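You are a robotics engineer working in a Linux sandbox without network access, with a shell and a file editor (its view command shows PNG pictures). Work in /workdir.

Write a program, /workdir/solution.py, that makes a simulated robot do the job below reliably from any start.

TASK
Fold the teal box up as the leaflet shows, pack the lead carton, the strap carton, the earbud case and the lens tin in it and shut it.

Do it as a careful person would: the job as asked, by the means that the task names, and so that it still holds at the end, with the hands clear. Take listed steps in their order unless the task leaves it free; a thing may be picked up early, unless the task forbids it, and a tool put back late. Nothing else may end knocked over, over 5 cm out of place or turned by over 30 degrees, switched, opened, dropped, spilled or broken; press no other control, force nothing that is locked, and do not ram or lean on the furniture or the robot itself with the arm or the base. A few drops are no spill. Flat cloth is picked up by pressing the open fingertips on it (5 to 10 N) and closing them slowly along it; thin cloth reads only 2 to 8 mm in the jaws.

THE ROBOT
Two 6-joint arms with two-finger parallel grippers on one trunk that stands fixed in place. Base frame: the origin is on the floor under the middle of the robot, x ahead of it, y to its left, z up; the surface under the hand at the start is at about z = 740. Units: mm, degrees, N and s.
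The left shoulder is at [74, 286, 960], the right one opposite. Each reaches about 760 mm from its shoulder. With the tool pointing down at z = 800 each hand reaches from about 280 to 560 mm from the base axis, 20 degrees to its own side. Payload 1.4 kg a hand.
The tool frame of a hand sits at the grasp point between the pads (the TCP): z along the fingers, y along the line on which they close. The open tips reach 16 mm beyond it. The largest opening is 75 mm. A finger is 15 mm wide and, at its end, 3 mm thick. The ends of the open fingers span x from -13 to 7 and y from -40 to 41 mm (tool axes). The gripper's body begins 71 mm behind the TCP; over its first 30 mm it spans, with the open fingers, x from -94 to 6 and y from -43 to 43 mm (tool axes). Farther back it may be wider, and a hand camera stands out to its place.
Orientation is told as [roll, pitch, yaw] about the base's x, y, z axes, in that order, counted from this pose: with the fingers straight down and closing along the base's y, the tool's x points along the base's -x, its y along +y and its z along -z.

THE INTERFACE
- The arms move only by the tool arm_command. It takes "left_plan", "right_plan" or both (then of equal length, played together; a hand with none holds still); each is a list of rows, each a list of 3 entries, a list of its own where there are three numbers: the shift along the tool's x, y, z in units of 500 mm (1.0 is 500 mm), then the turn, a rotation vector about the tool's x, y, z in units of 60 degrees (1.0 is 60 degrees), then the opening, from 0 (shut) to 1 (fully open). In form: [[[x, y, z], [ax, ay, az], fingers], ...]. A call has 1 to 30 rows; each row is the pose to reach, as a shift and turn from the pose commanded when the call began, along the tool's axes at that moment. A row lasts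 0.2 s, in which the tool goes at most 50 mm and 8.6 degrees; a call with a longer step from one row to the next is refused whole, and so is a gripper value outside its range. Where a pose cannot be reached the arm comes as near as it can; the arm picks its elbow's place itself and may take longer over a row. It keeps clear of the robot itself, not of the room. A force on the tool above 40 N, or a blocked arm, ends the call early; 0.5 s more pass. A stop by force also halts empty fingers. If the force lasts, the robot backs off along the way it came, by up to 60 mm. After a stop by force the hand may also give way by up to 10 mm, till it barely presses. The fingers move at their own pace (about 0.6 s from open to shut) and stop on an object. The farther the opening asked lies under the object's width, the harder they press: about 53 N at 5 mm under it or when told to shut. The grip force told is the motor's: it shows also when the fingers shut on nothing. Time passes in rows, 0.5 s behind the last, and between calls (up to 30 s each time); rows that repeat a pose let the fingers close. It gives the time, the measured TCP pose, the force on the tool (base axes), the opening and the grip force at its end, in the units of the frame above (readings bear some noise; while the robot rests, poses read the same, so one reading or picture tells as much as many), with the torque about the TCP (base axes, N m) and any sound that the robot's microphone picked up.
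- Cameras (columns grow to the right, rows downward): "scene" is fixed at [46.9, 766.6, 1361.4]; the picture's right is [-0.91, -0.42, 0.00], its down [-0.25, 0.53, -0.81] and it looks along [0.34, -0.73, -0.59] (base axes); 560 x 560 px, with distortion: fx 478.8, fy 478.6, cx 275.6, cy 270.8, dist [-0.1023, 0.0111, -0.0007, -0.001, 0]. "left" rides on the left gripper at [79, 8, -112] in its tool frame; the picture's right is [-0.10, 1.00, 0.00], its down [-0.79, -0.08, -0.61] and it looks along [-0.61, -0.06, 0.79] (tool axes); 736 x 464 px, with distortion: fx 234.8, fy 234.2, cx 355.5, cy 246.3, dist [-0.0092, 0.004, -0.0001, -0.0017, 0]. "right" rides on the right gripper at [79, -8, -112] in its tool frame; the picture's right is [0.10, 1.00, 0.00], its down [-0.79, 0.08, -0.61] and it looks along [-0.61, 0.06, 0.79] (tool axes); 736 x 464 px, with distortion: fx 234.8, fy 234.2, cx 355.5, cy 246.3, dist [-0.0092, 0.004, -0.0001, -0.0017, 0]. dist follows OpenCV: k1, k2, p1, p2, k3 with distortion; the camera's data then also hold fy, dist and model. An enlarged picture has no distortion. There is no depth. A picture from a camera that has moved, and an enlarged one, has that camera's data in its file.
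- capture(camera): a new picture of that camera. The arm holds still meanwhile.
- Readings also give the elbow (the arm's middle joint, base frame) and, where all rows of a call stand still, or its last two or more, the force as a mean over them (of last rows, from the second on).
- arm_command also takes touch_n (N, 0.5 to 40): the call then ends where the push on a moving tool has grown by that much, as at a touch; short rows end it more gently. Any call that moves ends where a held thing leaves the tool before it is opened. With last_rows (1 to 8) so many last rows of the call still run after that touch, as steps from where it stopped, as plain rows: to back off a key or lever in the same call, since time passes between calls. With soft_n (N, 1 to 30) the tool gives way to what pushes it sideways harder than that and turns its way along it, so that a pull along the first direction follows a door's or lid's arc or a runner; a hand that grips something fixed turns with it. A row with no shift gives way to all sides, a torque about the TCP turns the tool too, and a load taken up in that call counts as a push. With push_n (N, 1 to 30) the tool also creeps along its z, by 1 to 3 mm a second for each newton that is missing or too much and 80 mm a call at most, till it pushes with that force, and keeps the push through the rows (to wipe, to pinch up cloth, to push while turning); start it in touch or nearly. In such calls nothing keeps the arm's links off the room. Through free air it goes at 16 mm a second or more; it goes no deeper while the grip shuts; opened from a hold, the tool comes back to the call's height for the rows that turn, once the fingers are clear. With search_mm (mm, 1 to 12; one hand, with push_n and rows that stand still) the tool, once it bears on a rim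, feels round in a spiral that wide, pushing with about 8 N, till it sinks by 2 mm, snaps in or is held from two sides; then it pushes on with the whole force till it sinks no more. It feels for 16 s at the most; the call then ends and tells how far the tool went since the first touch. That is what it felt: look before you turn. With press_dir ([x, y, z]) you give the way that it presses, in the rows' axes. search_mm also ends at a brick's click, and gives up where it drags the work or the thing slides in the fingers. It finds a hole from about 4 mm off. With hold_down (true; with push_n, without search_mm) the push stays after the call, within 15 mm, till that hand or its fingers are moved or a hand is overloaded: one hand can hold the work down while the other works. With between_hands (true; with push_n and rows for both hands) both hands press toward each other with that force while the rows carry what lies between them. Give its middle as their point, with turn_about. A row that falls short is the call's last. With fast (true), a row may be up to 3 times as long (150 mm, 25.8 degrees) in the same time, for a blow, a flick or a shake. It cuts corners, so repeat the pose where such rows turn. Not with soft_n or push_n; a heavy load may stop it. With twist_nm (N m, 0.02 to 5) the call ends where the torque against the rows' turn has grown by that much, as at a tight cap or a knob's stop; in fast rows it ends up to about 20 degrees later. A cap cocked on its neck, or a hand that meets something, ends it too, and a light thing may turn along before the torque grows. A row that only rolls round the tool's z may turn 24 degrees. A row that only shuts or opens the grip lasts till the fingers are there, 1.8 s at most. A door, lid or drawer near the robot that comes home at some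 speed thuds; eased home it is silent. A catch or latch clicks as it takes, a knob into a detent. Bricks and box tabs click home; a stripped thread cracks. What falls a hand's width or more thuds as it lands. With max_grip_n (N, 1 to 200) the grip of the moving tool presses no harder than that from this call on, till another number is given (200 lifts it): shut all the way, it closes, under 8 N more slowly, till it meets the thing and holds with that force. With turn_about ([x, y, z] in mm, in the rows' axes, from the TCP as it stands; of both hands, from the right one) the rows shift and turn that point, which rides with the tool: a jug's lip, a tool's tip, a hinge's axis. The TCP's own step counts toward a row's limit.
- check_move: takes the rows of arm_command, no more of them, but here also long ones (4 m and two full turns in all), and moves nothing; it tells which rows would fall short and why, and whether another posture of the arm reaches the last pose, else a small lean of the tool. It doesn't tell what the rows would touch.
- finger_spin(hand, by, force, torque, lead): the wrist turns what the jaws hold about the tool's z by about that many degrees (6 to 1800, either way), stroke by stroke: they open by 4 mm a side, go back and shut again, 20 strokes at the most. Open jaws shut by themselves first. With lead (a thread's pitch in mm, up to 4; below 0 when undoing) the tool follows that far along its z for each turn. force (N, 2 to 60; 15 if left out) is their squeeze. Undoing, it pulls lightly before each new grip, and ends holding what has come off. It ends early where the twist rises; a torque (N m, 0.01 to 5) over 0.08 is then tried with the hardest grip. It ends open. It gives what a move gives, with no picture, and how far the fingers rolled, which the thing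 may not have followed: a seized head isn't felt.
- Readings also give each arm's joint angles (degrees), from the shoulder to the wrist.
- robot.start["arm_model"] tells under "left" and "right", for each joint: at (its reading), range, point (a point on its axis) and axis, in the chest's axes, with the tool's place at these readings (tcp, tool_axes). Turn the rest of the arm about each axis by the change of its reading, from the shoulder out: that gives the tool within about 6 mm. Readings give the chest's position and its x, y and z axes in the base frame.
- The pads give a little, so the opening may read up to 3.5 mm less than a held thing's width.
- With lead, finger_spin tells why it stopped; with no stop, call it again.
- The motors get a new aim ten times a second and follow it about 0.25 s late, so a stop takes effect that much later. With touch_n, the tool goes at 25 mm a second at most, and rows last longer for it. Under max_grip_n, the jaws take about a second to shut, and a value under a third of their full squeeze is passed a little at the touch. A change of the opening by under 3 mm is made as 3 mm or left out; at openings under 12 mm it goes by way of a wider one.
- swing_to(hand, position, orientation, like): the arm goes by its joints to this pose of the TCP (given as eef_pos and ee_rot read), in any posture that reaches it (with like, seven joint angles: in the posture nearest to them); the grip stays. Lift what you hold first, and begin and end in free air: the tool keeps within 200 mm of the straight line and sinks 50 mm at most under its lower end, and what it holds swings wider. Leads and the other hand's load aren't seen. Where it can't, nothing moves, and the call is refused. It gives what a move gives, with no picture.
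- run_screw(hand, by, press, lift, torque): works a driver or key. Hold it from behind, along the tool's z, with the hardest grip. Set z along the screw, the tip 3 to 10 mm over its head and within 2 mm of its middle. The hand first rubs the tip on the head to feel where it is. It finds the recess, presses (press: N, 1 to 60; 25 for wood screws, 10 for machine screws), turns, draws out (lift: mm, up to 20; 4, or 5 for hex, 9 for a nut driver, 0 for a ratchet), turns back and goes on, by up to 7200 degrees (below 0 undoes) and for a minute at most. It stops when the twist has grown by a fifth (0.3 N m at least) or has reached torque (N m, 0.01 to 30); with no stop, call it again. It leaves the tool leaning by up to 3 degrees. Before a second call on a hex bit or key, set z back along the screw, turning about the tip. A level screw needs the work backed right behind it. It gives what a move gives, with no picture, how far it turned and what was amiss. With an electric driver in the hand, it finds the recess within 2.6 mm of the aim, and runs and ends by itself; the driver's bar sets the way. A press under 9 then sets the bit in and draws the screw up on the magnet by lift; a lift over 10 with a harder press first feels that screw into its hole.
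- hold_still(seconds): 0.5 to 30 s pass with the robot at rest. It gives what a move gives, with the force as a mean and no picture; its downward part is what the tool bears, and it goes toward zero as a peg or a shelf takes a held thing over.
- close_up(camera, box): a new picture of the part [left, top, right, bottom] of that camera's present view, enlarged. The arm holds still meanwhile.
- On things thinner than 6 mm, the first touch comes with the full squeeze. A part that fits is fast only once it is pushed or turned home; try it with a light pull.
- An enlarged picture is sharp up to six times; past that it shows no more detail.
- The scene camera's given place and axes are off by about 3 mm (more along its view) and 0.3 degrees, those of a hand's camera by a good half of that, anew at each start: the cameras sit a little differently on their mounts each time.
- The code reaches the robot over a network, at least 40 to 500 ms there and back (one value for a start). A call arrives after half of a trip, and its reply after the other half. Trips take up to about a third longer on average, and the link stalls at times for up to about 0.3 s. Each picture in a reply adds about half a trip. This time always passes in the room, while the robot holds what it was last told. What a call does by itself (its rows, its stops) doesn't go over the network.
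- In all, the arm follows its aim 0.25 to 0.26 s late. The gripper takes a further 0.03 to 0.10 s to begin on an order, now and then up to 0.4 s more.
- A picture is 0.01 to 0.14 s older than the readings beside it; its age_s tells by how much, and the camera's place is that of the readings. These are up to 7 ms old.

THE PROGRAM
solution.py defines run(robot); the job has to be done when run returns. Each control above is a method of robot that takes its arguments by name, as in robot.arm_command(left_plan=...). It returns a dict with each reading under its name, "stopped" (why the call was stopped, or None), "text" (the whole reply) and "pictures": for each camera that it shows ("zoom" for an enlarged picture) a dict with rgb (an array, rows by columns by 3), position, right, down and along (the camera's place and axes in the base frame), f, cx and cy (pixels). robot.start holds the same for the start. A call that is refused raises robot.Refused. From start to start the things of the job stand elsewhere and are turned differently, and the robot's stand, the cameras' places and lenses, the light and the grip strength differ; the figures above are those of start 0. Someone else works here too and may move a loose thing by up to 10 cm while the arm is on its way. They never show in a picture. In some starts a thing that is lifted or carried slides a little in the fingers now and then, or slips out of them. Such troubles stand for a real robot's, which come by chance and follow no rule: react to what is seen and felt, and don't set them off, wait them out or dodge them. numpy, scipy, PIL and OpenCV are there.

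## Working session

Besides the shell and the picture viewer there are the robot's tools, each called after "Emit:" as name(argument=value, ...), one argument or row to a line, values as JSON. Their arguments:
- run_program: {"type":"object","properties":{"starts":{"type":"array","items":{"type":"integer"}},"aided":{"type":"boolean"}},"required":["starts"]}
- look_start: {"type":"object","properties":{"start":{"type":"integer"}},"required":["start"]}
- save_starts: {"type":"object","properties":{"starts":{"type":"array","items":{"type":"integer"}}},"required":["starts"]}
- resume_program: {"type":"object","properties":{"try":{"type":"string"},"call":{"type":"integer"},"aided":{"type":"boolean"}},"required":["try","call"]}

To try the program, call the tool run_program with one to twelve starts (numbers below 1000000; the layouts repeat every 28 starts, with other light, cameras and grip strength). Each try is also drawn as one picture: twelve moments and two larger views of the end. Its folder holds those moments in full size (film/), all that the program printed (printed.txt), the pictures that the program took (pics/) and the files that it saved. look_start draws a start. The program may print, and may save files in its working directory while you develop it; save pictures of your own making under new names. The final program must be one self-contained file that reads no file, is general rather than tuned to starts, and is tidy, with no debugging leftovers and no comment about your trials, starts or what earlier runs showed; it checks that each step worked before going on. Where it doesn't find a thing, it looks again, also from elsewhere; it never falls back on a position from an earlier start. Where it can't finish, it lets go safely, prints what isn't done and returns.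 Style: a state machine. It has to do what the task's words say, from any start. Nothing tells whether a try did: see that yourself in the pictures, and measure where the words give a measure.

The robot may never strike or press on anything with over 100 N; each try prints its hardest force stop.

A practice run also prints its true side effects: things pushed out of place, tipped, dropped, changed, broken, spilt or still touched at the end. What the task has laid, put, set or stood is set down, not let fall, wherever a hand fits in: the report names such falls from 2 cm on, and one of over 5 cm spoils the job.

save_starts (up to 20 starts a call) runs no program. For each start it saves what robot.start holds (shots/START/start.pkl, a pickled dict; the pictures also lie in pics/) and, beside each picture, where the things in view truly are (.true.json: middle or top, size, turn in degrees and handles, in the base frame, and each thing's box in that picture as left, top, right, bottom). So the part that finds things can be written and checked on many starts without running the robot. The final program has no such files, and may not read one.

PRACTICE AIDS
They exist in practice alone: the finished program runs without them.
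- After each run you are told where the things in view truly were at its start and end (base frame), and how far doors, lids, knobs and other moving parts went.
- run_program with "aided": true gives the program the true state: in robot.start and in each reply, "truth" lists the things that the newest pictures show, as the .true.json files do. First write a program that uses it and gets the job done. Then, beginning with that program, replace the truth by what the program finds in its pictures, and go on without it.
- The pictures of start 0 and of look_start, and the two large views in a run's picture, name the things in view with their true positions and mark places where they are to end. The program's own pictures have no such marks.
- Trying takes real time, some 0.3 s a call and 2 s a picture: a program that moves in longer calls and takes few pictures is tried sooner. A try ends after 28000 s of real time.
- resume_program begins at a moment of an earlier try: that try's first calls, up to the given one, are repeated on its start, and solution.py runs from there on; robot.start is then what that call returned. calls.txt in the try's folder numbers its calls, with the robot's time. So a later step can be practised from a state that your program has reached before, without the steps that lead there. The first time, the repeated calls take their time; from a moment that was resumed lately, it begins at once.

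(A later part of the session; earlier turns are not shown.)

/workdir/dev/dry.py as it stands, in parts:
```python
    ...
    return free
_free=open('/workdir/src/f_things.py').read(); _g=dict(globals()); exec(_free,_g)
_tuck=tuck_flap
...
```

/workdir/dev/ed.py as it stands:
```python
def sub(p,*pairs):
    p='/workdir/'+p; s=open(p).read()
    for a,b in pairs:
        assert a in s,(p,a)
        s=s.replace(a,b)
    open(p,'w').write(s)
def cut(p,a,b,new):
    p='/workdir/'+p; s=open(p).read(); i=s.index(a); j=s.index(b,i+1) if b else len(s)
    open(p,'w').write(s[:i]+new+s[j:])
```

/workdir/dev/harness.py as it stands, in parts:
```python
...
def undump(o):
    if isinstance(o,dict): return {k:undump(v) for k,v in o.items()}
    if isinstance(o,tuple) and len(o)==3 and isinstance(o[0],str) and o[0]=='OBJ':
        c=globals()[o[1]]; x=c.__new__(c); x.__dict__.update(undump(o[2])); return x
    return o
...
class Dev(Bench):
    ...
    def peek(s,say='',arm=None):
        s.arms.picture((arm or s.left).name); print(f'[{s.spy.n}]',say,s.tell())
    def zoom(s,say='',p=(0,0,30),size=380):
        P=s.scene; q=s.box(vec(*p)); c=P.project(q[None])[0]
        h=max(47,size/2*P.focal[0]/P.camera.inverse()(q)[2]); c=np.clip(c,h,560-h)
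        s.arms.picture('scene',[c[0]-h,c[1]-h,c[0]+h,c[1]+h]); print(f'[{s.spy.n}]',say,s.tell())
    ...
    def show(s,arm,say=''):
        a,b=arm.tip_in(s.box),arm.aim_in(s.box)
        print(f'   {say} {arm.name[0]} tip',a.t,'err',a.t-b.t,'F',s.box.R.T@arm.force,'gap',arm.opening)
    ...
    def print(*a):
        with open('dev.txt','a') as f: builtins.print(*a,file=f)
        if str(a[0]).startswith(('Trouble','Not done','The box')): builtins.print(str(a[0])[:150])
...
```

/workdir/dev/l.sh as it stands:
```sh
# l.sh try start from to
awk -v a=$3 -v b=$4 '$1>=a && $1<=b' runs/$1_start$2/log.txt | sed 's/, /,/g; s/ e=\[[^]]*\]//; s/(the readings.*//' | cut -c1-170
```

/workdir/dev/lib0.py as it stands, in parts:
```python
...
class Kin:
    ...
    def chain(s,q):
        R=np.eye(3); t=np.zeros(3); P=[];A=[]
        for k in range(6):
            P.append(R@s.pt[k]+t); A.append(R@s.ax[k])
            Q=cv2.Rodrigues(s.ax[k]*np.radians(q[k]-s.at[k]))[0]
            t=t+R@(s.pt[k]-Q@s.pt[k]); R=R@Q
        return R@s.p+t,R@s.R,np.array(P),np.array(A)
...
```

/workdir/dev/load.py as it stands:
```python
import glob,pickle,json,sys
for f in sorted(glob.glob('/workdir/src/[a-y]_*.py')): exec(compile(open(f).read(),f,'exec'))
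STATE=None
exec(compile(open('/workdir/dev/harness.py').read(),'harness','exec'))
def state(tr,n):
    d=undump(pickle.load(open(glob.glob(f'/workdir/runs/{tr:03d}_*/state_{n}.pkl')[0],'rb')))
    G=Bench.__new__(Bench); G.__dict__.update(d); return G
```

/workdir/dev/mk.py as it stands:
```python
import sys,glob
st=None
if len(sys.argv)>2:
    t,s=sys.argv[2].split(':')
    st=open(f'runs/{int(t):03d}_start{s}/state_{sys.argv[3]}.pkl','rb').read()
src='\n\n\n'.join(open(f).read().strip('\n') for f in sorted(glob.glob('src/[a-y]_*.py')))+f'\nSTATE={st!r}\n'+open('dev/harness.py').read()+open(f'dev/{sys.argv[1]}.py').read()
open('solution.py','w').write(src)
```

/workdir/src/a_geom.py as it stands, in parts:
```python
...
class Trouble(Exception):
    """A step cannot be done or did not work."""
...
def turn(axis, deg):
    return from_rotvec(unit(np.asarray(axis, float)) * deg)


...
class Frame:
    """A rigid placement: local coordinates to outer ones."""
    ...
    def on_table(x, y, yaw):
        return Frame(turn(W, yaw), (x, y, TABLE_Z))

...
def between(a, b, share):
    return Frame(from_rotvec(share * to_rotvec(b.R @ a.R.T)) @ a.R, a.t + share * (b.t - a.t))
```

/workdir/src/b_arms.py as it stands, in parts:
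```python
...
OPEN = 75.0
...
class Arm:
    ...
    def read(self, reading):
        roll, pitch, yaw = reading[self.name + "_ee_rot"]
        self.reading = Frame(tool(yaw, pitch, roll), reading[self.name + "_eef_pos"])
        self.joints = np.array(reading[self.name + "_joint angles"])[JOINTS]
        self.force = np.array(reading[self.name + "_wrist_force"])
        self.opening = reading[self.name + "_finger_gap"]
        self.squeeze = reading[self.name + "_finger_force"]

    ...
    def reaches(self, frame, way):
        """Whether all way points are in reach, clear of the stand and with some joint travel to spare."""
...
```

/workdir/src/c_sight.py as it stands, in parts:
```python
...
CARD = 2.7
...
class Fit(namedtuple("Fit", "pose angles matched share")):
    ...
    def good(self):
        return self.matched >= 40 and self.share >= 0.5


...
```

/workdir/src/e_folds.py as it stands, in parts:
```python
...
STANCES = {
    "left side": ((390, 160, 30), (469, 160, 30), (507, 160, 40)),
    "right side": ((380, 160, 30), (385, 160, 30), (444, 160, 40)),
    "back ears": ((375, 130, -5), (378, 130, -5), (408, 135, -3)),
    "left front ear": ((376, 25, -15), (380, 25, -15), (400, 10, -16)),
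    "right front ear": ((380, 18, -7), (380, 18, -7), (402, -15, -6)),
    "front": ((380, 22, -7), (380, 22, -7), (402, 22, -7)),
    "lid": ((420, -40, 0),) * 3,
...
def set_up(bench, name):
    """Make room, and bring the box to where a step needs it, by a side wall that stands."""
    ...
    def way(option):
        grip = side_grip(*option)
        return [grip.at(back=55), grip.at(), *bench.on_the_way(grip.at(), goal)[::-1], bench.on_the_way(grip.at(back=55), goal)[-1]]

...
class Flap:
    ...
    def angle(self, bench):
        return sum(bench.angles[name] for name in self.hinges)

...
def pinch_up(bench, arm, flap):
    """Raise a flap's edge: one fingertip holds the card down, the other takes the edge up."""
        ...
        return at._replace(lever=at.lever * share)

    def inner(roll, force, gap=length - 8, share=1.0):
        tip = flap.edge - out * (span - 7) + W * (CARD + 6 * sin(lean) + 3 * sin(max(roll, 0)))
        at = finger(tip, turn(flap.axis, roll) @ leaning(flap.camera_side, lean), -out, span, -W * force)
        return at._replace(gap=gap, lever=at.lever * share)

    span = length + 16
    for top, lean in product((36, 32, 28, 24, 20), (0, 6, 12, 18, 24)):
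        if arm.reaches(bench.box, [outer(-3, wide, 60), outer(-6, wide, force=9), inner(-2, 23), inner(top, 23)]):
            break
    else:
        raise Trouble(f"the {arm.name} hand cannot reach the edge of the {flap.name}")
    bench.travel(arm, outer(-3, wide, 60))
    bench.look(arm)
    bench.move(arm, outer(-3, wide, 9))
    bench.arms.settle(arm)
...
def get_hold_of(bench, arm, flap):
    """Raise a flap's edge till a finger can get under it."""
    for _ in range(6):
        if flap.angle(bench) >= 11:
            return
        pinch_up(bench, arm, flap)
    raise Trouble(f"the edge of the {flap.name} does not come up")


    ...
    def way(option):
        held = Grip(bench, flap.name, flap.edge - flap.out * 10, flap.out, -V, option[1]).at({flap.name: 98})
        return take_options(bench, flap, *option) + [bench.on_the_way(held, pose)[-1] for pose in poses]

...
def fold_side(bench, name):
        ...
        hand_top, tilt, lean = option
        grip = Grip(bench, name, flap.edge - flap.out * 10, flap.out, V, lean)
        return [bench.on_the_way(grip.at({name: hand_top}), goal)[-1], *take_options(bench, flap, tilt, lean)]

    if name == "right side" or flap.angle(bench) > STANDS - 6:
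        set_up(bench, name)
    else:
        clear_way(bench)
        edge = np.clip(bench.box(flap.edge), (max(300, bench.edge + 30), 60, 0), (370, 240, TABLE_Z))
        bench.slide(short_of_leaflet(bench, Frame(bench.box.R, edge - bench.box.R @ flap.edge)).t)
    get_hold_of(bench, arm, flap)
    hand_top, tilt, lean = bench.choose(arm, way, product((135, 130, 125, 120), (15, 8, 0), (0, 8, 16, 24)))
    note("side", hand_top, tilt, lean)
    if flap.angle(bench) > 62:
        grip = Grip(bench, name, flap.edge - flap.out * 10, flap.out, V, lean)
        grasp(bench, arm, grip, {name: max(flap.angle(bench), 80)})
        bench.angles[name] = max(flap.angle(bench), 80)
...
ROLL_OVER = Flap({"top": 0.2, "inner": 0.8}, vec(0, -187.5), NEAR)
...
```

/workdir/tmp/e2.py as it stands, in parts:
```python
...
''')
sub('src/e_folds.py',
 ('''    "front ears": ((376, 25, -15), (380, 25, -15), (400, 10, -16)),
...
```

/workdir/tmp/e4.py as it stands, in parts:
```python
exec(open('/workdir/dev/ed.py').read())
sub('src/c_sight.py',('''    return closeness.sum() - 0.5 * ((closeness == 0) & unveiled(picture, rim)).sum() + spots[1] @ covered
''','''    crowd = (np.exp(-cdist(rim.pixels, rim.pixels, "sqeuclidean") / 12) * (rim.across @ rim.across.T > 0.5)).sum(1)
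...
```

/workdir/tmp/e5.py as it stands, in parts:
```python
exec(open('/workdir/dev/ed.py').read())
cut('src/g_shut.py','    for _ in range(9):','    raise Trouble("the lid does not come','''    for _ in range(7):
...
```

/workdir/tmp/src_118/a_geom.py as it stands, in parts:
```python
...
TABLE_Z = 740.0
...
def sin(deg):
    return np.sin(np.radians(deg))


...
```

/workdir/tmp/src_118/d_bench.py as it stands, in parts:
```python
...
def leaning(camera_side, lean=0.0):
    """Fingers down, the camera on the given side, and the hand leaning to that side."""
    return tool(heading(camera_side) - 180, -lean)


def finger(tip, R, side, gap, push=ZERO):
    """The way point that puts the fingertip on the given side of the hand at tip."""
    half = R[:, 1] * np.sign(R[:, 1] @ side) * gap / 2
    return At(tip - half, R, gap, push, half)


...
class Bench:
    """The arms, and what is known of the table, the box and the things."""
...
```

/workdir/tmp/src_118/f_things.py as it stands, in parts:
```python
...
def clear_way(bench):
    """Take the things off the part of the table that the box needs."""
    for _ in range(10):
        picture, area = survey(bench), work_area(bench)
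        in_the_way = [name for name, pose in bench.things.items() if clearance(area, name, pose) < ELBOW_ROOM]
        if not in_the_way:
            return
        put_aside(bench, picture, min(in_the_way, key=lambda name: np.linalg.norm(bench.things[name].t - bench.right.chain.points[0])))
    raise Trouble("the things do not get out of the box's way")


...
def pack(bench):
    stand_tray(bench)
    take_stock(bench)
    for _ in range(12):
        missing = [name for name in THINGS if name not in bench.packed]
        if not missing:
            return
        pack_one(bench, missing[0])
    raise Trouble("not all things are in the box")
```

```bash
cd /workdir; sh dev/l.sh 118 5 108 118; echo; sh dev/l.sh 118 8 150 158; echo;  sh dev/l.sh 118 8 124 130; echo; sh dev/l.sh 118 8 172 179; grep -h "passed its limit" runs/118_start*/log.txt | sed 's/.*e=\[[^]]*\]//' | cut -c1-300
```

```text
108 l n=3 p=[337.8,202.4,767.7] r=[5.1,0.5,-87.7] F=[0.0,-0.4,1.3] g=75.0,0.0 q=[ 28  25 128  23  93 -59]  
109 l n=2 p=[343.5,199.0,768.5] r=[6.2,-0.1,-87.7] F=[-2.4,0.5,1.4] g=75.0,0.1 q=[ 28  25 128  22  93 -59]  
110 l n=8 p=[339.1,200.7,759.1] r=[5.5,0.1,-87.7] F=[0.0,-0.4,9.3] g=75.0,0.1 q=[ 28  27 128  20  93 -59]  
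111 l n=1 p=[339.1,200.7,759.1] r=[5.5,0.1,-87.7] F=[0.0,-1.2,11.5] g=75.0,0.1 q=[ 28  27 128  20  93 -59]  
112 l n=5 p=[340.2,200.4,758.3] r=[4.8,0.0,-87.7] F=[-1.3,1.4,8.1] g=67.5,0.0 q=[ 28  27 128  21  92 -60]  
113 l n=9 p=[338.2,199.7,757.5] r=[4.1,-0.1,-87.7] F=[-1.0,1.0,14.8] g=67.5,0.4 q=[ 28  28 128  21  92 -60]  
114 l n=2 p=[337.5,199.9,756.6] r=[3.9,-0.2,-87.8] F=[-0.7,-0.1,21.9] g=67.5,0.2 q=[ 28  28 128  21  92 -60]  
115 l n=8 p=[340.7,200.0,759.3] r=[-2.4,0.9,-88.0] F=[-2.4,-1.1,23.7] g=65.7,11.1 q=[ 27  32 120  31  90 -61]  
116 l n=18 p=[348.6,201.9,771.7] r=[-32.9,1.7,-89.2] F=[3.5,-1.4,3.5] g=57.6,0.1 q=[ 21  55  83  74  80 -71] stopped in row 18 (left hand): the force on the tool passed i
117 r n=4 p=[251.9,-121.4,1582.1] r=[-178.7,-42.3,-138.6] F=[0.0,-0.2,-2.0] g=75.0,0.1 q=[ 43 -16  59   0  90  -1]  
118 r n=1 p=[276.8,-104.7,1563.8] r=[179.7,-46.1,-137.8] F=[0.4,1.3,1.4] g=75.0,0.0 q=[ 42 -15  60   0  90   0]  

150 l n=8 p=[356.6,272.0,756.8] r=[-2.6,2.1,-88.6] F=[-0.7,0.7,12.0] g=74.5,0.1 q=[ 14  31 122  30  91 -74]  
151 l n=1 p=[356.9,271.9,756.7] r=[-2.6,2.2,-88.6] F=[-1.7,-0.7,9.2] g=74.6,0.1 q=[ 14  31 122  30  91 -74]  
152 l n=5 p=[359.0,272.0,756.4] r=[-2.7,2.5,-88.9] F=[-0.4,-0.5,9.1] g=67.3,0.1 q=[ 14  31 122  30  92 -74]  
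153 l n=9 p=[355.4,271.7,756.7] r=[-4.1,2.3,-88.9] F=[-1.4,0.2,18.0] g=67.7,0.1 q=[ 14  32 121  32  91 -74]  
154 l n=1 p=[352.9,272.4,756.5] r=[-4.5,2.4,-88.9] F=[-1.3,0.5,22.9] g=67.5,0.1 q=[ 14  32 121  32  91 -74]  
155 l n=8 p=[358.5,271.4,762.6] r=[-10.2,3.4,-89.4] F=[-2.2,-1.5,24.2] g=63.1,6.2 q=[ 14  36 113  42  91 -75]  
156 l n=15 p=[367.7,269.7,779.6] r=[-32.9,2.0,-89.4] F=[0.9,-1.0,3.3] g=49.1,5.6 q=[ 11  54  82  76  85 -79] stopped in row 15 (left hand): the force on the tool passed i
157 r n=4 p=[281.8,-100.9,1562.2] r=[-179.9,-46.4,-138.4] F=[-1.0,0.4,-0.7] g=74.8,0.0 q=[ 42 -14  60   0  90   0]  
158 r n=1 p=[264.9,-113.7,1572.9] r=[-179.8,-44.4,-137.8] F=[0.0,0.6,-3.0] g=74.8,0.0 q=[ 42 -16  60   0  90   0]  

124 l n=6 p=[359.1,274.5,869.8] r=[10.0,-22.0,-91.8] F=[2.2,-1.7,0.1] g=62.6,0.0 q=[  1   3 128  39  68 -87]  
125 l n=3 p=[353.4,273.4,816.6] r=[8.9,-22.5,-92.0] F=[-0.1,-1.4,1.8] g=62.6,0.1 q=[  1  10 134  27  68 -88]  
127 l n=3 p=[349.8,275.2,767.6] r=[8.4,-22.8,-91.4] F=[0.1,-1.4,2.0] g=62.6,0.0 q=[  0  18 138  15  67 -88]  
128 l n=2 p=[363.7,277.9,770.6] r=[11.1,-23.1,-92.0] F=[-2.0,-1.1,1.5] g=62.6,0.0 q=[ -1  19 137  13  67 -88]  
129 l n=30 p=[346.2,279.0,776.1] r=[5.8,-22.8,-89.9] F=[-1.5,-0.3,-1.7] g=0.0,44.9 q=[  0  17 136  20  67 -88]  
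130 l n=2 p=[357.1,279.4,782.6] r=[6.7,-22.8,-90.3] F=[-1.9,-0.9,-0.7] g=0.0,45.7 q=[ -1  17 134  22  67 -88]  

172 l n=26 p=[351.6,269.6,866.8] r=[9.8,-22.5,-90.9] F=[-1.2,-0.9,0.9] g=61.0,0.1 q=[  2   1 130  38  68 -85]  
173 l n=3 p=[347.3,269.9,815.5] r=[9.5,-22.6,-92.0] F=[0.0,-0.9,2.0] g=61.0,0.0 q=[  1   8 136  25  68 -87]  
175 l n=3 p=[343.9,276.0,766.8] r=[8.3,-23.0,-91.7] F=[-0.8,0.0,1.2] g=61.0,0.0 q=[  0  18 140  14  67 -88]  
176 l n=2 p=[358.4,275.8,772.4] r=[11.3,-22.9,-93.1] F=[0.3,-1.3,-2.0] g=61.0,0.0 q=[  0  17 139  13  67 -89]  
177 l n=28 p=[336.7,275.5,754.2] r=[6.7,-23.3,-91.1] F=[-0.5,0.5,4.2] g=47.3,0.1 q=[  0  20 140  13  67 -88] stopped in row 7 (left hand): the force on the tool passed it
178 r n=4 p=[280.7,-100.3,1561.8] r=[-179.7,-46.3,-138.4] F=[1.3,0.2,2.1] g=74.8,0.0 q=[ 42 -14  61   0  90   0]  
179 r n=1 p=[264.6,-113.2,1572.9] r=[-179.7,-44.5,-137.6] F=[-0.2,0.9,-2.0] g=74.8,0.0 q=[ 42 -15  60   0  89   0]  
 stopped in row 2 (left hand): the force on the tool passed its limit at 40 N (the readings are from after the stop); the commanded pose is now the measured one 
 stopped in row 18 (left hand): the force on the tool passed its limit at 40 N (the readings are from after the stop); the commanded pose is now the measured one 
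 stopped in row 15 (left hand): the force on the tool passed its limit at 40 N (the readings are from after the stop); the commanded pose is now the measured one 
 stopped in row 7 (left hand): the force on the tool passed its limit at 40 N (the readings are from after the stop); the commanded pose is now the measured one 
```

```bash
cd /workdir; sed -n '/== fold the near side/,/== fold the far side/p' runs/118_start16/dev.txt | cut -c1-130 | grep -v "seen \|sight" | head -24; echo; sed -n '/== pack/,/== shut/p' runs/118_start25/dev.txt | cut -c1-150 | grep -v "sight" | head -50
```

```text
== fold the near side wall [34] t=71
     picked 44.5 26.2
     picked 44.9 30.8
     picked 37.4 26.0
     rake strap carton 0 [ 29. -90.   0.] [-131.8 -182.3    0. ]
     rake strap carton 0 [ 29. -90.   0.] [-132.3 -182.     0. ]
     rake strap carton 0 [ 29. -90.   0.] [-132.5 -181.8    0. ]
     rake strap carton 0 [ 29. -90.   0.] [-105.9 -215.4    0. ]
     rake strap carton 0 [ 29. -90.   0.] [-100.3 -201.4    0. ]
     rake strap carton 0 [52.  0. 20.] [-100.9 -201.1    0. ]
     picked 34.7 30.5
Trouble in 'fold the near side wall': the things do not get out of the box's way.
[211] S 0.97 [401 217] 13 err [2. 6.] 2 LS=-1 LFE=1 LBE=1 | off 
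[214] V 321 0.98 LS=1/-0 LFE=1/-0 LBE=-3/-0 | off 
== fold the near side wall [215] t=537
[231] S 0.94 [435 216] 14 err [2. 7.] 2  | off 
     squeeze 36 0 11.3 10.0 [-2.2 -1.4 25.9]
     rolled -2.8 4.6 [-3.   0.2 21.9]
[249] l 219 0.97 LS=13 | true LS=14
     side 135 15 8
     taken 9.4 2.0 53.3 [-1.  -0.3  0.1]
[267] l 224 0.95 LS=89 LFE=-21 LBE=-26 | true LS=89 LFE=-24 LBE=-24
[271] S 0.90 [432 153] 30 err [1. 7.] 1 LS=89 LFE=-22 LBE=-25 | off 
[274] V 342 0.98 LS=87/89 LFE=-23/-24 LBE=-23/-24 | off 

== pack the things [775] t=2030
     seen
     seen earb 0.99 stra 0.97 lead 0.97 lens 0.96 lens 0.78 earb 0.72
     picked 44.7 28.1
     seen lead 0.97
     seen earb 0.98 stra 0.97 lens 0.96 lens 0.78 earb 0.72
     rake strap carton 0 [ 29. -90.   0.] [-135.    -0.8    0. ]
     seen earb 0.98 stra 0.97 lens 0.96 lens 0.78 earb 0.71
     rake strap carton 0 [ 29. -90.   0.] [-120.    -0.7    0. ]
     seen earb 0.99 stra 0.97 lens 0.95 lens 0.78 earb 0.71
     rake strap carton 0 [ 29. -90.   0.] [-120.    -0.7    0. ]
     seen earb 0.99 stra 0.97 lens 0.96 lens 0.78 earb 0.72
     rake strap carton 0 [ 29. -90.   0.] [-105.    -0.7    0. ]
     seen earb 0.99 stra 0.97 lens 0.95 lens 0.78 earb 0.71
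     rake strap carton 0 [ 29. -90.   0.] [-105.    -0.8    0. ]
     seen earb 0.98 stra 0.97 lens 0.96 lens 0.78 earb 0.72
     rake strap carton 0 [ 29. -90.   0.] [-90.   -0.7   0. ]
     seen earb 0.98 stra 0.97 lens 0.96 lens 0.78 earb 0.69
     rake strap carton 0 [ 29. -90.   0.] [-90.   -0.7   0. ]
     seen earb 0.98 stra 0.98 lens 0.96 lens 0.78 earb 0.71
     rake strap carton 0 [52.  0. 20.] [-162.2  -30.     0. ]
     seen earb 0.98 stra 0.98 lens 0.95 lens 0.78 earb 0.71
     picked 34.6 28.3
     seen lead 0.96 stra 0.91
     seen earb 0.98 stra 0.96 lens 0.96 lens 0.78 earb 0.71
     picked 37.4 27.5
     seen earb 0.95 lead 0.95 stra 0.90 lens 0.75
     seen earb 0.98 stra 0.97 lens 0.96 lens 0.78 earb 0.71
     rake lens tin 0 [52.  0. 20.] [-149.7  -10.1    0. ]
Trouble in 'pack the things': not all things are in the box.
[974] S 0.72 [420 -33] 0 err [2. 5.] -1 front=88 back=33 lid=10 | off 
[977] V 322 0.87 front=89/90 back=35/34 lid=6/8 top=83/87 | off 
== pack the things [978] t=2447
     seen lead 0.96 earb 0.96 stra 0.93 lens 0.77
     seen earb 0.98 lens 0.97 stra 0.97 lens 0.78 earb 0.73
     picked 44.3 27.3
     seen lens 0.97 earb 0.95 lead 0.94 stra 0.88 lens 0.75 earb 0.70
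[1014] S 0.72 [420 -32] 1 err [2. 6.] -1 front=88 back=34 lid=8 | off 
[1017] V 324 0.88 front=88/90 back=35/34 lid=5/8 top=83/87 | off 
== shut the lid [1018] t=2521
```

```bash
cd /workdir; for s in 2 8 16 25; do echo "--- $s"; sed -n '/== fold the front/,/== lock/p' runs/118_start$s/dev.txt | cut -c1-130 | grep -v "seen \|sight\|\] S " | head -32; done; echo; for s in 1 3 5 9 14 17 23; do sed -n '/== fold the front/,/== lock/p' runs/118_start$s/dev.txt | grep -E "\] r .*inner|taken" | sed 's/\[[0-9]*\] r//; s/  */ /g' | tr '\n' ';' | cut -c1-220; echo; done
```

```text
--- 2
== fold the front wall [361] t=937
     squeeze 36 0 8.2 5.3 [-1.4 -0.7 22.7]
     rolled -5.0 11.4 [-1.9 -2.5 22.8]
[393] r 161 0.77 inner=7 | true inner=13
     front 110 16
     taken 7.6 0.0 39.5 [-1.3 -4.9 -1.9]
Trouble in 'fold the front wall': the right hand has not got the card between its pads.
[420] V 316 0.91 front=2/0 inner=12/14 top=2/4 | off RFE=-8
== fold the front wall [421] t=1079
     front 110 16
     taken 14 2.2 50.6 [-2.2 -3.7  5.4]
[447] V 319 0.87 front=36/40 inner=36/35 top=8/4 | off RFE=-7
== lock the front wall [448] t=1162
--- 8
== fold the front wall [443] t=1171
     squeeze 36 0 8.3 7.4 [-0.8 -1.3 21.1]
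     rolled -10.0 5.8 [-4.7 -4.  22.5]
[475] r 170 0.80 inner=5 | true inner=9
     squeeze 36 0 -5.1 12.6 [-0.1 -2.  22.9]
[490] r 177 0.79 inner=7 | true inner=11
     front 110 16
     taken 7.4 0.0 45.3 [-0.7 -2.2 -2. ]
Trouble in 'fold the front wall': the right hand has not got the card between its pads.
[517] V 278 0.93 front=5/1 inner=5/11 top=2/3 | off 
== fold the front wall [518] t=1338
     squeeze 36 0 7.0 6.3 [-1.2 -1.1 21.6]
     rolled -8.2 5.7 [-4.4 -5.1 22.1]
[536] r 173 0.82 inner=8 | true inner=23
     front 110 16
     taken 14 2.4 23.4 [-0.3 -2.4 -0.5]
[562] V 305 0.93 front=47/49 inner=33/34 top=7/4 | off 
== lock the front wall [563] t=1465
--- 16
== fold the front wall [511] t=1360
     squeeze 36 6 8.9 9.3 [ 0.3 -2.4 24. ]
     rolled -7.9 0.1 [-8.6 -4.9 23.3]
[548] r 166 0.71 inner=-4 | true inner=-1
     squeeze 36 6 11.2 8.1 [-0.3 -2.6 22.7]
     rolled -6.3 0.2 [-8.8 -5.3 21.6]
[566] r 163 0.70 inner=-3 | true inner=-0
     squeeze 36 6 7.7 10.3 [ 0.5 -0.9 22.1]
     rolled -9.4 0.1 [-7.6 -5.  21.3]
[584] r 166 0.70 inner=-0 | true inner=1
     squeeze 36 6 11.2 6.0 [-0.1 -1.8 23.3]
     rolled -9.8 0.0 [-8.4 -6.9 22.1]
[602] r 169 0.73 inner=5 | true inner=4
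     squeeze 36 6 7.3 11.5 [-0.6 -1.3 25.1]
     rolled -9.0 0.0 [-6.4 -5.  23.6]
[620] r 169 0.73 inner=8 | true inner=6
     front 110 16
     taken 8.1 0.0 40.6 [-1.8 -4.8 -0.4]
Trouble in 'fold the front wall': the right hand has not got the card between its pads.
[647] V 290 0.89 front=-0/0 inner=14/8 top=2/10 | off top=7 LFE=-12 RFE=-15
== fold the front wall [648] t=1680
     front 110 16
     taken 12.4 2.0 53.2 [-2.8 -2.4  4.3]
[680] V 299 0.88 front=35/40 inner=43/30 top=7/11 | off LFE=-11 RFE=-8
== lock the front wall [681] t=1784
--- 25
== fold the front wall [333] t=897
     squeeze 36 6 12.5 9.5 [ 0.7 -1.1 22.4]
     rolled -8.8 0.0 [-6.6 -4.7 22.6]
[365] r 161 0.76 inner=-4 | true inner=-1
     squeeze 36 6 10.2 10.0 [-0.4 -1.1 22.3]
     rolled -10.3 0.0 [-10.4  -5.   22.9]
[383] r 158 0.62 inner=-4 | true inner=-1
     squeeze 36 6 10.5 10.0 [-0.1 -0.3 22. ]
     rolled -7.8 0.1 [-8.4 -6.2 23.5]
[401] r 159 0.76 inner=-3 | true inner=-1
     squeeze 36 6 11.2 9.2 [-0.7 -1.8 21.7]
     rolled -6.8 0.1 [-9.2 -5.7 21.4]
[419] r 163 0.67 inner=-1 | true inner=-1
     squeeze 36 6 13.8 10.5 [ 0.5 -1.7 22.1]
     rolled -8.8 0.1 [-7.6 -6.6 22.9]
[436] r 162 0.78 inner=2 | true inner=3
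     squeeze 36 6 10.7 8.1 [ 0.2 -1.  22.5]
     rolled -10.3 0.0 [-8.1 -5.2 22.7]
[453] r 161 0.78 inner=6 | true inner=6
Trouble in 'fold the front wall': the edge of the inner does not come up.
[466] V 328 0.84 front=-0/-0 inner=7/6 top=2/4 | off 
== fold the front wall [467] t=1204
     squeeze 36 6 12.0 7.2 [-0.8 -0.7 22.3]
     rolled -9.1 0.0 [-7.6 -6.  23.5]
[499] r 161 0.67 inner=7 | true inner=8
     front 110 24
     taken 6.7 1.8 58.4 [-1.  -1.8  1.5]
[527] V 343 0.90 front=45/49 inner=36/32 top=9/7 | off 
== lock the front wall [528] t=1356

 193 0.83 inner=6 | true inner=13; 191 0.82 inner=14 | true inner=21; taken 14 2.2 52.1 [-0.5 0.7 -0.3];

 179 0.84 inner=9 | true inner=13; taken 9.2 2.4 56.8 [-2.3 -2.7 5.1];

 178 0.73 inner=3 | true inner=10; 170 0.73 inner=9 | true inner=16; 114 0.52 | true inner=16 LFE=87 LBE=87 RFE=77 RBE=83 [386 24 742] -7.0 ; taken 9.1 3.3 59.0 [-1.2 -4.9 6. ];

 166 0.82 inner=3 | true inner=8; 167 0.81 inner=8 | true inner=12; taken 8.7 3.9 51.4 [-1.3 -4.4 3.2];

 141 0.68 inner=1 | true inner=-1; 155 0.69 inner=2 | true inner=2; 150 0.68 inner=14 | true inner=12; taken 13.8 2.1 50.7 [ 0.4 -1.2 1.8];

 177 0.76 inner=7 | true inner=14; taken 8.6 3.2 49.4 [ 1.5 -1.6 1.1];

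 146 0.83 inner=1 | true inner=6; 150 0.85 inner=13 | true inner=18; taken 13.1 1.9 50.0 [-1. -1.7 0.8];
```

```bash
cd /workdir; grep -h -B3 -m1 "squeeze 36 6" runs/118_start{16,25,14}/dev.txt | grep "\] S" | cut -c1-60; cat > dev/t64.py <<'EOF'
exec(open('/workdir/dev/load.py').read())
d=undump(pickle.load(open('runs/118_start9/state_294.pkl','rb'))); G=Bench.__new__(Bench); G.__dict__.update(d)
for a in (G.left,G.right): a.chain.offsets=np.zeros(6)
flap=ROLL_OVER; arm=G.right; length,out=flap.length,flap.out; wide=min(OPEN,length+23); span=length+16
def best(pose,lean):
    def outer(roll, gap, height=0.0, force=0.0, share=1.0):
        at = finger(flap.edge + out * 7 + W * (height + 6 * sin(lean)), turn(flap.axis, roll) @ leaning(flap.camera_side, lean), out, gap, -W * force)
        return at._replace(lever=at.lever * share)
    def inner(roll, force, gap=length - 8, share=1.0):
        tip = flap.edge - out * (span - 7) + W * (CARD + 6 * sin(lean) + 3 * sin(max(roll, 0)))
        at = finger(tip, turn(flap.axis, roll) @ leaning(flap.camera_side, lean), -out, span, -W * force)
        return at._replace(gap=gap, lever=at.lever * share)
    for top in (44,40,36,32,28,24,20,0):
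        if arm.reaches(pose,[outer(-3, wide, 60), outer(-6, wide, force=9), inner(-2, 23), inner(top, 23)]): return top
    return -1
for yaw in (-14,-7,0):
  for y in (22,0,-20,-40): print(yaw,y,[(x,best(Frame.on_table(x,y,yaw),0),best(Frame.on_table(x,y,yaw),3)) for x in (365,380,395,402,415)])
EOF
OMP_NUM_THREADS=1 python3 dev/t64.py
```

```text
[531] S 0.84 [377  29] -6 err [2. 9.] 1  | off 
[348] S 0.87 [393  27] -6 err [-0.  7.] -1  | off 
[143] S 0.91 [428 161] 37 err [3. 2.] -1  | off 
-14 22 [(365, 36, 40), (380, 36, 36), (395, 32, 36), (402, 32, 36), (415, 32, 32)]
-14 0 [(365, 40, 40), (380, 36, 40), (395, 36, 36), (402, 36, 36), (415, 32, 36)]
-14 -20 [(365, 40, 44), (380, 40, 44), (395, 40, 40), (402, 36, 40), (415, 36, 40)]
-14 -40 [(365, 44, 44), (380, 44, 44), (395, 40, 44), (402, 40, 44), (415, 40, 40)]
-7 22 [(365, 36, 40), (380, 36, 40), (395, 36, 36), (402, 32, 36), (415, 32, 32)]
-7 0 [(365, 40, 44), (380, 40, 40), (395, 36, 40), (402, 36, 40), (415, 36, 36)]
-7 -20 [(365, 44, 44), (380, 40, 44), (395, 40, 44), (402, 40, 40), (415, 36, 40)]
-7 -40 [(365, 44, 44), (380, 44, 44), (395, 44, 44), (402, 44, 44), (415, 40, 44)]
0 22 [(365, 40, 40), (380, 36, 40), (395, 36, 36), (402, 32, 36), (415, 28, 32)]
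0 0 [(365, 44, 44), (380, 40, 44), (395, 40, 40), (402, 36, 40), (415, 32, 36)]
0 -20 [(365, 44, 44), (380, 44, 44), (395, 44, 44), (402, 40, 44), (415, 40, 44)]
0 -40 [(365, 44, 44), (380, 44, 44), (395, 44, 44), (402, 44, 44), (415, 44, 44)]
```

```bash
cd /workdir; sed -n '/== turn the near front/,/== turn the far front/p' runs/118_start14/dev.txt | cut -c1-170 | grep -v "seen \|sight" | head -24; grep -B4 "passed its limit" runs/118_start14/log.txt | sed 's/, /,/g; s/ e=\[[^]]*\]//; s/(the readings.*//' | cut -c1-170; echo;  sed -n '/== turn the near front/,/== fold the front/p' runs/118_start17/dev.txt | cut -c1-170 | grep -v "seen \|sight" | head -24
```

```text
== turn the near front ear in [258] t=704
[274] S 0.91 [396  21] -15 err [3. 4.] -1  | off 
     left front ear -25.8 94.1 10.0
     twisted 2.1 0.8
[295] r 127 0.42  | true LS=79 LFE=54 [409  24 742] -14.0 
Trouble in 'turn the near front ear in': the right hand does not see the box as expected.
[306] S 0.78 [396  21] -15 err [4. 5.] -1 LFE=34 | off 
[309] V 328 0.93 LFE=54/54 | off 
== turn the near front ear in [310] t=824
Trouble in 'turn the near front ear in': a move ended early: stopped in row 2 (left hand): the force on the tool passed its limit at 40 N (the readings are from after the
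[334] S 0.88 [396  21] -15 err [4. 5.] -1 LFE=53 | off 
[337] V 336 0.94 LFE=54/54 | off 
== turn the near front ear in [338] t=892
     left front ear 54.0 150.0 0.0
     twisted 2.1 0.2
[362] S 0.90 [396  21] -16 err [3. 5.] -2 LFE=89 | off 
[365] V 321 0.95 LFE=106/88 | off 
== turn the far front ear in [366] t=970
318 r n=29 p=[296.7,-32.3,882.0] r=[9.9,-8.5,-50.4] F=[0.2,-0.5,0.7] g=44.4,0.0 q=[ 46  13 112  46  99  95]  
319 r n=2 p=[297.0,-31.8,841.2] r=[9.4,-8.6,-51.2] F=[0.7,-0.5,1.8] g=44.4,0.1 q=[ 46  18 117  37 100  96]  
321 r n=4 p=[309.3,-29.6,794.3] r=[10.1,-8.3,-50.4] F=[-0.3,0.3,1.4] g=44.4,0.1 q=[ 45  25 119  26  99  94]  
322 r n=2 p=[313.7,-27.6,794.0] r=[11.3,-8.0,-50.8] F=[-0.5,-0.2,0.9] g=44.4,0.1 q=[ 44  25 119  25  99  94]  
323 r n=4 p=[310.0,-30.7,793.1] r=[10.4,-8.1,-50.2] F=[-0.2,0.6,1.6] g=2.1,50.9 q=[ 44  25 120  26  99  93] stopped in row 2 (left hand): the force on the tool passed its

== turn the near front ear in [267] t=704
[282] S 0.89 [386  23] -14 err [ 6. -2.] -2  | off 
     left front ear -11.8 88.4 0.0
     twisted 2.1 -0.1
     left front ear 51.7 150.0 0.0
     twisted 2.1 0.3
[316] S 0.89 [386  23] -14 err [ 6. -2.] -2 LFE=87 | off 
[319] V 328 0.93 LFE=74/88 | off LBE=-9
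== turn the far front ear in [320] t=838
[331] r 128 0.47  | true RS=87 RFE=-18 [394  39 742] -12.0 
Trouble in 'turn the far front ear in': the right hand does not see the box as expected.
[342] S 0.86 [386  23] -14 err [ 6. -2.] -2 RFE=-22 | off 
[345] V 218 0.98 RFE=-18/-18 | off LFE=14 LBE=-9
== turn the far front ear in [346] t=904
[356] r 127 0.51  | true RS=87 RFE=-18 [394  39 742] -12.0 
     right front ear -18.1 150.0 0.0
     twisted 2.3 -4.3
[372] S 0.89 [388  23] -14 err [ 5. -2.] -2 RFE=84 | off 
[375] V 185 0.97 RFE=83/85 | off LFE=14 LBE=-9
== fold the front wall [376] t=989
```

```bash
cd /workdir; sh dev/l.sh 118 14 312 318; cat > tmp/e6.py <<'EOF'
exec(open('/workdir/dev/ed.py').read())
sub('src/c_sight.py',('return self.matched >= 40 and self.share >= 0.5','return self.matched >= 40 and self.share >= np.interp(self.matched, (80, 120), (0.5, 0.38))'))
sub('src/e_folds.py',('for top, lean in product((36, 32, 28, 24, 20), (0, 6, 12, 18, 24)):','for top, lean in sorted(product((36, 32, 28, 24, 20), (0, 4, 8, 12, 18, 24)), key=lambda way: 2.5 * way[1] - way[0]):'),
('if flap.angle(bench) >= 11:','if flap.angle(bench) >= 13:'),('(370, 240, TABLE_Z)','(370, 205, TABLE_Z)'),
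('"front": ((380, 22, -7), (380, 22, -7), (402, 22, -7)),','"front": ((380, 14, -7), (380, 14, -7), (402, 10, -7)),'),
('"right front ear": ((380, 18, -7), (380, 18, -7), (402, -15, -6)),','"right front ear": ((380, 14, -7), (380, 14, -7), (402, -15, -6)),'))
sub('src/f_things.py',('for _ in range(10):','for _ in range(20):'),('for _ in range(12):','for _ in range(24):'))
EOF
python3 tmp/e6.py; cat dev/dryall.sh; time sh dev/dryall.sh 2>&1 | cut -c1-200 | tail -40
```

```text
312 l n=28 p=[468.0,263.7,855.8] r=[0.5,-22.0,-101.3] F=[0.4,0.4,-0.4] g=0.0,38.5 q=[   2   36   85   62   68 -100]  
313 l n=1 p=[467.7,262.2,847.6] r=[0.8,-22.6,-102.7] F=[-0.3,0.4,0.5] g=0.0,38.8 q=[   2   36   86   61   68 -101]  
315 l n=5 p=[453.5,227.1,773.7] r=[0.1,-22.8,-102.6] F=[0.3,0.7,1.2] g=0.0,38.0 q=[  7  41  96  45  67 -96]  
316 l n=10 p=[455.7,226.1,758.8] r=[0.6,-22.8,-102.6] F=[2.9,1.2,12.0] g=0.0,38.7 q=[  7  43  97  42  67 -96]  
317 l n=1 p=[455.7,226.2,758.8] r=[0.6,-22.8,-102.6] F=[0.9,1.9,11.2] g=0.0,38.4 q=[  7  43  97  42  67 -96]  
318 r n=29 p=[296.7,-32.3,882.0] r=[9.9,-8.5,-50.4] F=[0.2,-0.5,0.7] g=44.4,0.0 q=[ 46  13 112  46  99  95]  
(python3 dev/dry.py -q 0 1 2 3 4 5 6 7 8 9 10 11 12 13 > tmp/d1.txt 2>&1 & python3 dev/dry.py -q 14 15 16 17 18 19 20 21 22 23 24 25 26 27 > tmp/d2.txt 2>&1; wait; cat tmp/d1.txt tmp/d2.txt | sed 's/lead8 stra8 earb8 lens14/./')
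0 ok edge 250 -450 1432 stra10 lead10 NFEI:1r FFEI:2r FTFW:1r LTFW:1r CTBW:1r .
1 ok edge 244 -465 1411 stra10 lens10 NFEI:1r FFEI:2r FTFW:1r LTFW:1r CTBW:1r .
2 ok edge 265 -441 1474 earb10 lens20 RAKE-lead0(52, 0, 20.0)[-168.  -65.] lead10 NFEI:1r FFEI:2r FTFW:1r LTFW:1r CTBW:1r .
3 ok edge 247 -450 1505 lead10 stra10 earb10 NFEI:1r FFEI:2r FTFW:1r LTFW:1r CTBW:1r lead8 stra8 earb8 RAKE-lens0(29, -90, 0.0)[-160. -217.] lens28 lens14
4 ok edge 291 -450 1515 earb10 lead10 stra20 RAKE-lens0(52, 0, 20.0)[-140.  -54.] lens10 FFEI:2r FTFW:1r LTFW:1r CTBW:1r .
5 ok edge 246 -365 1470 stra10 earb20 lens28 NFEI:1r FFEI:2r FTFW:1r LTFW:1r CTBW:1r .
6 edge 353 FAIL fold the near side wall the edge of the left side does not come up ['<lambda>', 'fold_side'] stra10 earb10
7 ok edge 248 -441 1525 stra10 lens10 earb10 NFEI:1r FFEI:2r FTFW:1r LTFW:1r CTBW:1r .
8 ok edge 300 -450 1508 earb10 stra10 RAKE-lead0(60, 0, 20.0)[-127.  -47.] lead10 FFEI:2r FTFW:1r LTFW:1r CTBW:1r .
9 ok edge 297 -450 1443 stra10 FFEI:2r FTFW:1r LTFW:1r CTBW:1r lead14 stra8 RAKE-earb0(52, 0, 20.0)[-180.    2.] earb8 lens14
10 edge 302 FAIL fold the near side wall the edge of the left side does not come up ['<lambda>', 'fold_side'] lead10 RAKE-earb0(60, 0, 20.0)[-134.  -17.] earb10
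11 ok edge 294 -391 1503 stra10 earb20 lens20 FFEI:2r FTFW:1r LTFW:1r CTBW:1r RAKE-lead0(52, 0, 20.0)[-173.  -48.] .
12 ok edge 256 -450 1488 lens10 stra10 lead10 earb10 NFEI:1r FFEI:2r FTFW:1r LTFW:1r CTBW:1r .
13 ok edge 247 -365 1501 earb10 lead10 stra10 lens28 NFEI:1r FFEI:2r FTFW:1r LTFW:1r CTBW:1r .
14 ok edge 351 -450 1550 lead10 lens0 TFSW:2l FFEI:2r lead8 RAKE-stra0(52, 0, 20.0)[-150.    3.] stra8 RAKE-earb8(25, -90, 0.0)[-276.  -72.] RAKE-earb0(52, 0, 20.0)[-160.  -42.] earb8 lens14
15 ok edge 307 -291 1556 lead10 stra10 lens0 RAKE-earb0(29, -90, 0.0)[-187.  -56.] RAKE-earb0(60, 0, 20.0)[-114.  -37.] earb20 FFEI:2r FTFW:1r LTFW:1r CTBW:1r lead8 stra8 earb14 lens14
16 ok edge 243 -450 1554 lens10 lead10 earb10 RAKE-stra0(29, -90, 0.0)[-123. -170.] RAKE-stra0(60, 0, 20.0)[-112.  -43.] stra10 NFEI:1r FFEI:2r FTFW:1r LTFW:1r CTBW:1r .
17 ok edge 296 -450 1475 lead10 stra10 earb28 FFEI:2r FTFW:1r LTFW:1r CTBW:1r lead8 stra8 earb8 RAKE-lens0(52, 0, 20.0)[-161.  -36.] lens14
18 ok edge 154 -441 1417 NFEI:1r FFEI:2r FTFW:1r LTFW:1r CTBW:1r lead8 stra8 earb14 lens14
19 ok edge 281 -365 1557 lead10 lens20 RAKE-stra0(60, 0, 20.0)[-149.   16.] stra10 RAKE-earb0(52, 0, 20.0)[-135.  -65.] earb10 FFEI:2r FTFW:1r LTFW:1r CTBW:1r .
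20 ok edge 204 -365 1464 lens10 stra10 lead10 earb-20 NFEI:1r FFEI:2r FTFW:1r LTFW:1r CTBW:1r .
21 ok edge 196 -441 1426 stra10 lens10 earb10 NFEI:1r FFEI:2r FTFW:1r LTFW:1r CTBW:1r .
22 ok edge 247 -341 1498 lead10 lens10 stra28 earb28 NFEI:1r FFEI:2r FTFW:1r LTFW:1r CTBW:1r .
23 ok edge 278 -500 1431 FFEI:2r FTFW:1r LTFW:1r CTBW:1r lead14 stra8 RAKE-earb0(29, -90, 0.0)[-188.  -93.] RAKE-earb0(60, 0, 20.0)[-116.  -31.] earb8 lens14
24 ok edge 156 -291 1506 lens10 lead10 stra10 RAKE-earb0(60, 0, 20.0)[-94. -47.] earb10 NFEI:1r FFEI:2r FTFW:1r LTFW:1r CTBW:1r .
25 edge 346 FAIL fold the near side wall the edge of the left side does not come up ['<lambda>', 'fold_side'] earb10
26 ok edge 191 -491 1403 stra10 lens10 NFEI:1r FFEI:2r FTFW:1r LTFW:1r CTBW:1r .
27 ok edge 248 -441 1415 stra10 lens0 NFEI:1r FFEI:2r FTFW:1r LTFW:1r CTBW:1r .
real	3m32.616s
user	6m50.021s
sys	0m3.227s
```

```bash
cd /workdir; for s in 14 25 17 23 9; do sed -n '/== fold the near side/,/== fold the far side/p' runs/118_start$s/dev.txt | grep -E "squeeze|\] l .* LS=[0-9]* \||side 1|taken" | sed 's/\[[0-9]*\] l//; s/\[[-0-9. ]*\]//; s/  */ /g' | tr '\n' ';' | cut -c1-260; echo; done; grep -n "r'\|:{" dev/dry.py | cut -c1-220; OMP_NUM_THREADS=1 python3 dev/dry.py 25 2>&1 | grep -E "squeeze|ear " | head -5
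```

```text
 squeeze 36 12 12.3 9.5 ; 198 0.93 LS=15 | true LS=15; side 135 15 24; taken 10.1 2.1 51.0 ;

 squeeze 28 24 14.4 6.7 ; 184 0.87 LS=12 | true LS=11; side 135 15 16; taken 7.7 1.9 57.6 ;

 squeeze 36 0 12.5 9.4 ; 182 0.87 LS=11 | true LS=11; squeeze 36 0 8.8 5.3 ; 196 0.89 LS=21 | true LS=23; side 135 15 16; taken 14 2.1 49.8 ;

 squeeze 36 6 13.5 10.4 ; 215 0.96 LS=16 | true LS=16; side 135 15 16; taken 12.2 2.1 49.8 ;

 squeeze 36 12 13.1 7.2 ; 206 0.94 LS=16 | true LS=16; side 135 15 16; taken 12.2 2.2 50.8 ;

76:        if c[0][0]: LOG.append(f'{short(state)[-4:]}:{c[0][0]}{c[0][1].name[0]}')
     squeeze 20 4 -8.0 0.1 [-0. -0. 23.]
     squeeze 20 4 -8.0 0.1 [-0. -0. 23.]
     squeeze 20 4 -8.0 0.1 [-0. -0. 23.]
     squeeze 20 4 -8.0 0.1 [-0. -0. 23.]
     squeeze 20 4 -8.0 0.1 [-0. -0. 23.]
```

```bash
cd /workdir; python3 - <<'EOF'
exec(open('/workdir/dev/ed.py').read())
sub('src/e_folds.py',('for top, lean in sorted(product((36, 32, 28, 24, 20), (0, 4, 8, 12, 18, 24)), key=lambda way: 2.5 * way[1] - way[0]):','for top, lean in product((36, 32, 28, 24, 20), (0, 6, 12, 18, 24)):'))
EOF
sh dev/l.sh 118 16 536 545; echo; sh dev/l.sh 118 2 381 390; python3 dev/fits.py 118:16:548 118:25:365 118:2:393 118:3:420 2>/dev/null || python3 dev/fits.py 118:16:548 118:25:365 118:2:393
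```

```text
536 r n=2 p=[343.3,-142.8,764.3] r=[0.9,-2.4,-4.9] F=[-0.2,-0.4,2.0] g=74.9,0.0 q=[ 25  34 113  30  90  30]  
537 r n=8 p=[340.9,-144.3,757.1] r=[0.4,-1.8,-4.8] F=[2.1,0.2,12.8] g=74.9,0.1 q=[ 25  35 113  30  90  30]  
538 r n=1 p=[341.1,-144.1,757.0] r=[0.5,-1.9,-4.8] F=[0.1,0.3,10.5] g=74.9,0.1 q=[ 25  35 113  30  90  30]  
539 r n=5 p=[341.7,-143.8,756.7] r=[-0.3,-1.9,-4.6] F=[-2.4,0.5,10.9] g=73.7,0.0 q=[ 26  36 113  30  91  30]  
540 r n=9 p=[341.4,-144.4,756.6] r=[-1.4,-1.7,-4.8] F=[-1.1,-2.4,19.5] g=73.7,0.1 q=[ 26  36 112  31  92  31]  
541 r n=1 p=[340.8,-145.2,756.2] r=[-1.5,-1.6,-4.8] F=[0.5,-1.2,23.1] g=73.7,0.1 q=[ 26  36 112  31  92  31]  
542 r n=8 p=[342.2,-142.9,761.3] r=[-6.9,-0.9,-4.4] F=[0.3,-2.4,24.0] g=66.7,9.3 q=[ 28  38 107  38  96  33]  
543 r n=20 p=[342.5,-130.8,783.5] r=[-39.8,-0.8,-4.0] F=[-8.6,-4.9,23.3] g=49.9,0.1 q=[ 39  58  74  77 118  51]  
545 r n=9 p=[341.7,-139.7,772.2] r=[-23.9,-0.2,-2.6] F=[2.4,2.4,20.1] g=50.7,0.0 q=[ 34  46  93  56 109  40]  

381 r n=2 p=[376.1,-124.3,769.0] r=[4.5,-2.4,-7.1] F=[-2.7,-0.5,1.5] g=75.0,0.0 q=[ 24  38 104  33  87  31]  
382 r n=8 p=[374.2,-125.9,758.2] r=[4.2,-2.1,-7.2] F=[-0.8,-1.1,8.0] g=74.8,0.0 q=[ 24  39 105  31  88  31]  
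383 r n=1 p=[374.3,-126.1,758.1] r=[4.2,-2.1,-7.3] F=[-0.7,-0.6,10.0] g=74.8,0.0 q=[ 24  39 105  31  88  31]  
384 r n=4 p=[374.3,-124.6,757.4] r=[3.3,-1.9,-7.0] F=[-1.9,-0.2,7.7] g=73.7,0.1 q=[ 25  40 104  32  88  32]  
385 r n=9 p=[374.8,-126.7,755.9] r=[2.3,-2.0,-7.3] F=[-2.1,-0.8,16.3] g=73.7,0.0 q=[ 25  40 104  33  89  32]  
386 r n=2 p=[374.6,-126.6,755.1] r=[2.1,-1.8,-7.2] F=[-1.4,-2.1,23.6] g=73.7,0.2 q=[ 25  41 103  33  89  32]  
387 r n=8 p=[374.4,-121.1,758.1] r=[-2.9,-1.5,-7.2] F=[-1.4,-0.7,22.7] g=66.0,5.3 q=[27 43 98 39 93 34]  
388 r n=24 p=[374.9,-110.2,767.2] r=[-32.8,-1.8,-7.2] F=[-1.9,-2.5,22.8] g=52.8,11.4 q=[ 37  63  65  75 114  50]  
390 r n=12 p=[375.5,-120.1,764.9] r=[-19.4,-2.8,-7.1] F=[0.6,0.5,21.3] g=52.6,16.0 q=[ 33  51  84  56 107  42]  
```

```bash
cd /workdir; grep -E "^(542|543) " runs/118_start16/log.txt | sed 's/.*q=/q=/'; grep -E "^(387|388) " runs/118_start2/log.txt | sed 's/.*q=/q=/'; python3 - <<'EOF'
exec(open('/workdir/dev/load.py').read())
d=undump(pickle.load(open('runs/118_start16/state_511.pkl','rb'))); c=d['right'].chain; print(c.low,c.high,c.offsets)
d=undump(pickle.load(open('runs/118_start25/state_333.pkl','rb'))); c=d['right'].chain; print(c.offsets)
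d=undump(pickle.load(open('runs/118_start2/state_361.pkl','rb'))); c=d['right'].chain; print(c.offsets)
EOF
cat > dev/e59.py <<'EOF'
def run(robot):
    global SHOWN
    G=Dev(robot); SHOWN=['front','top','inner','right side','right front ear']
    STANCES['front']=((380,22,-7),(380,22,-7),(402,22,-7))
    set_up(G,'front')
    real=G.move
    def move(arm,*way,**o):
        if o.get('max_grip_n')==15:
            a,b=way
            for s in (0,.25,.5,.75,1):
                f=between(Frame(a.R,a.tip),Frame(b.R,b.tip),s)
                real(arm,a._replace(tip=f.t,R=f.R,lever=a.lever+s*(b.lever-a.lever)),**o); G.show(arm); G.zoom('roll',(0,-120,40),330)
            G.peek('',arm); raise Trouble('x')
        real(arm,*way,**o)
    G.move=move
    try: pinch_up(G,G.right,ROLL_OVER)
    except Trouble as t: print(t)
EOF
python3 dev/mk.py e59 118:16 511
```

```text
q=[ 28  38 107  38  96  33] e=[-0.5  0.4 -0.3  0.2 -1.4 -0.1]  
q=[ 39  58  74  77 118  51] e=[ 0.5  0.1  0.4  0.8 -0.7  3.5]  
q=[27 43 98 39 93 34] e=[-0.   0.9 -0.  -1.1 -1.1  0.1]  
q=[ 37  63  65  75 114  50] e=[-0.2  0.4  0.3 -2.2 -1.3 -0.5]  
[-148.  -88.   30.  -88.    2. -118.] [173. 118. 175.  88. 178. 118.] [ 1.2  0.2 -1.  -3.7  0.1  2.4]
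[-2.3 -1.1  2.8  2.1 -0.9  1.7]
[ 0.5 -0.5  1.2  1.3 -0.3 -0.2]
```

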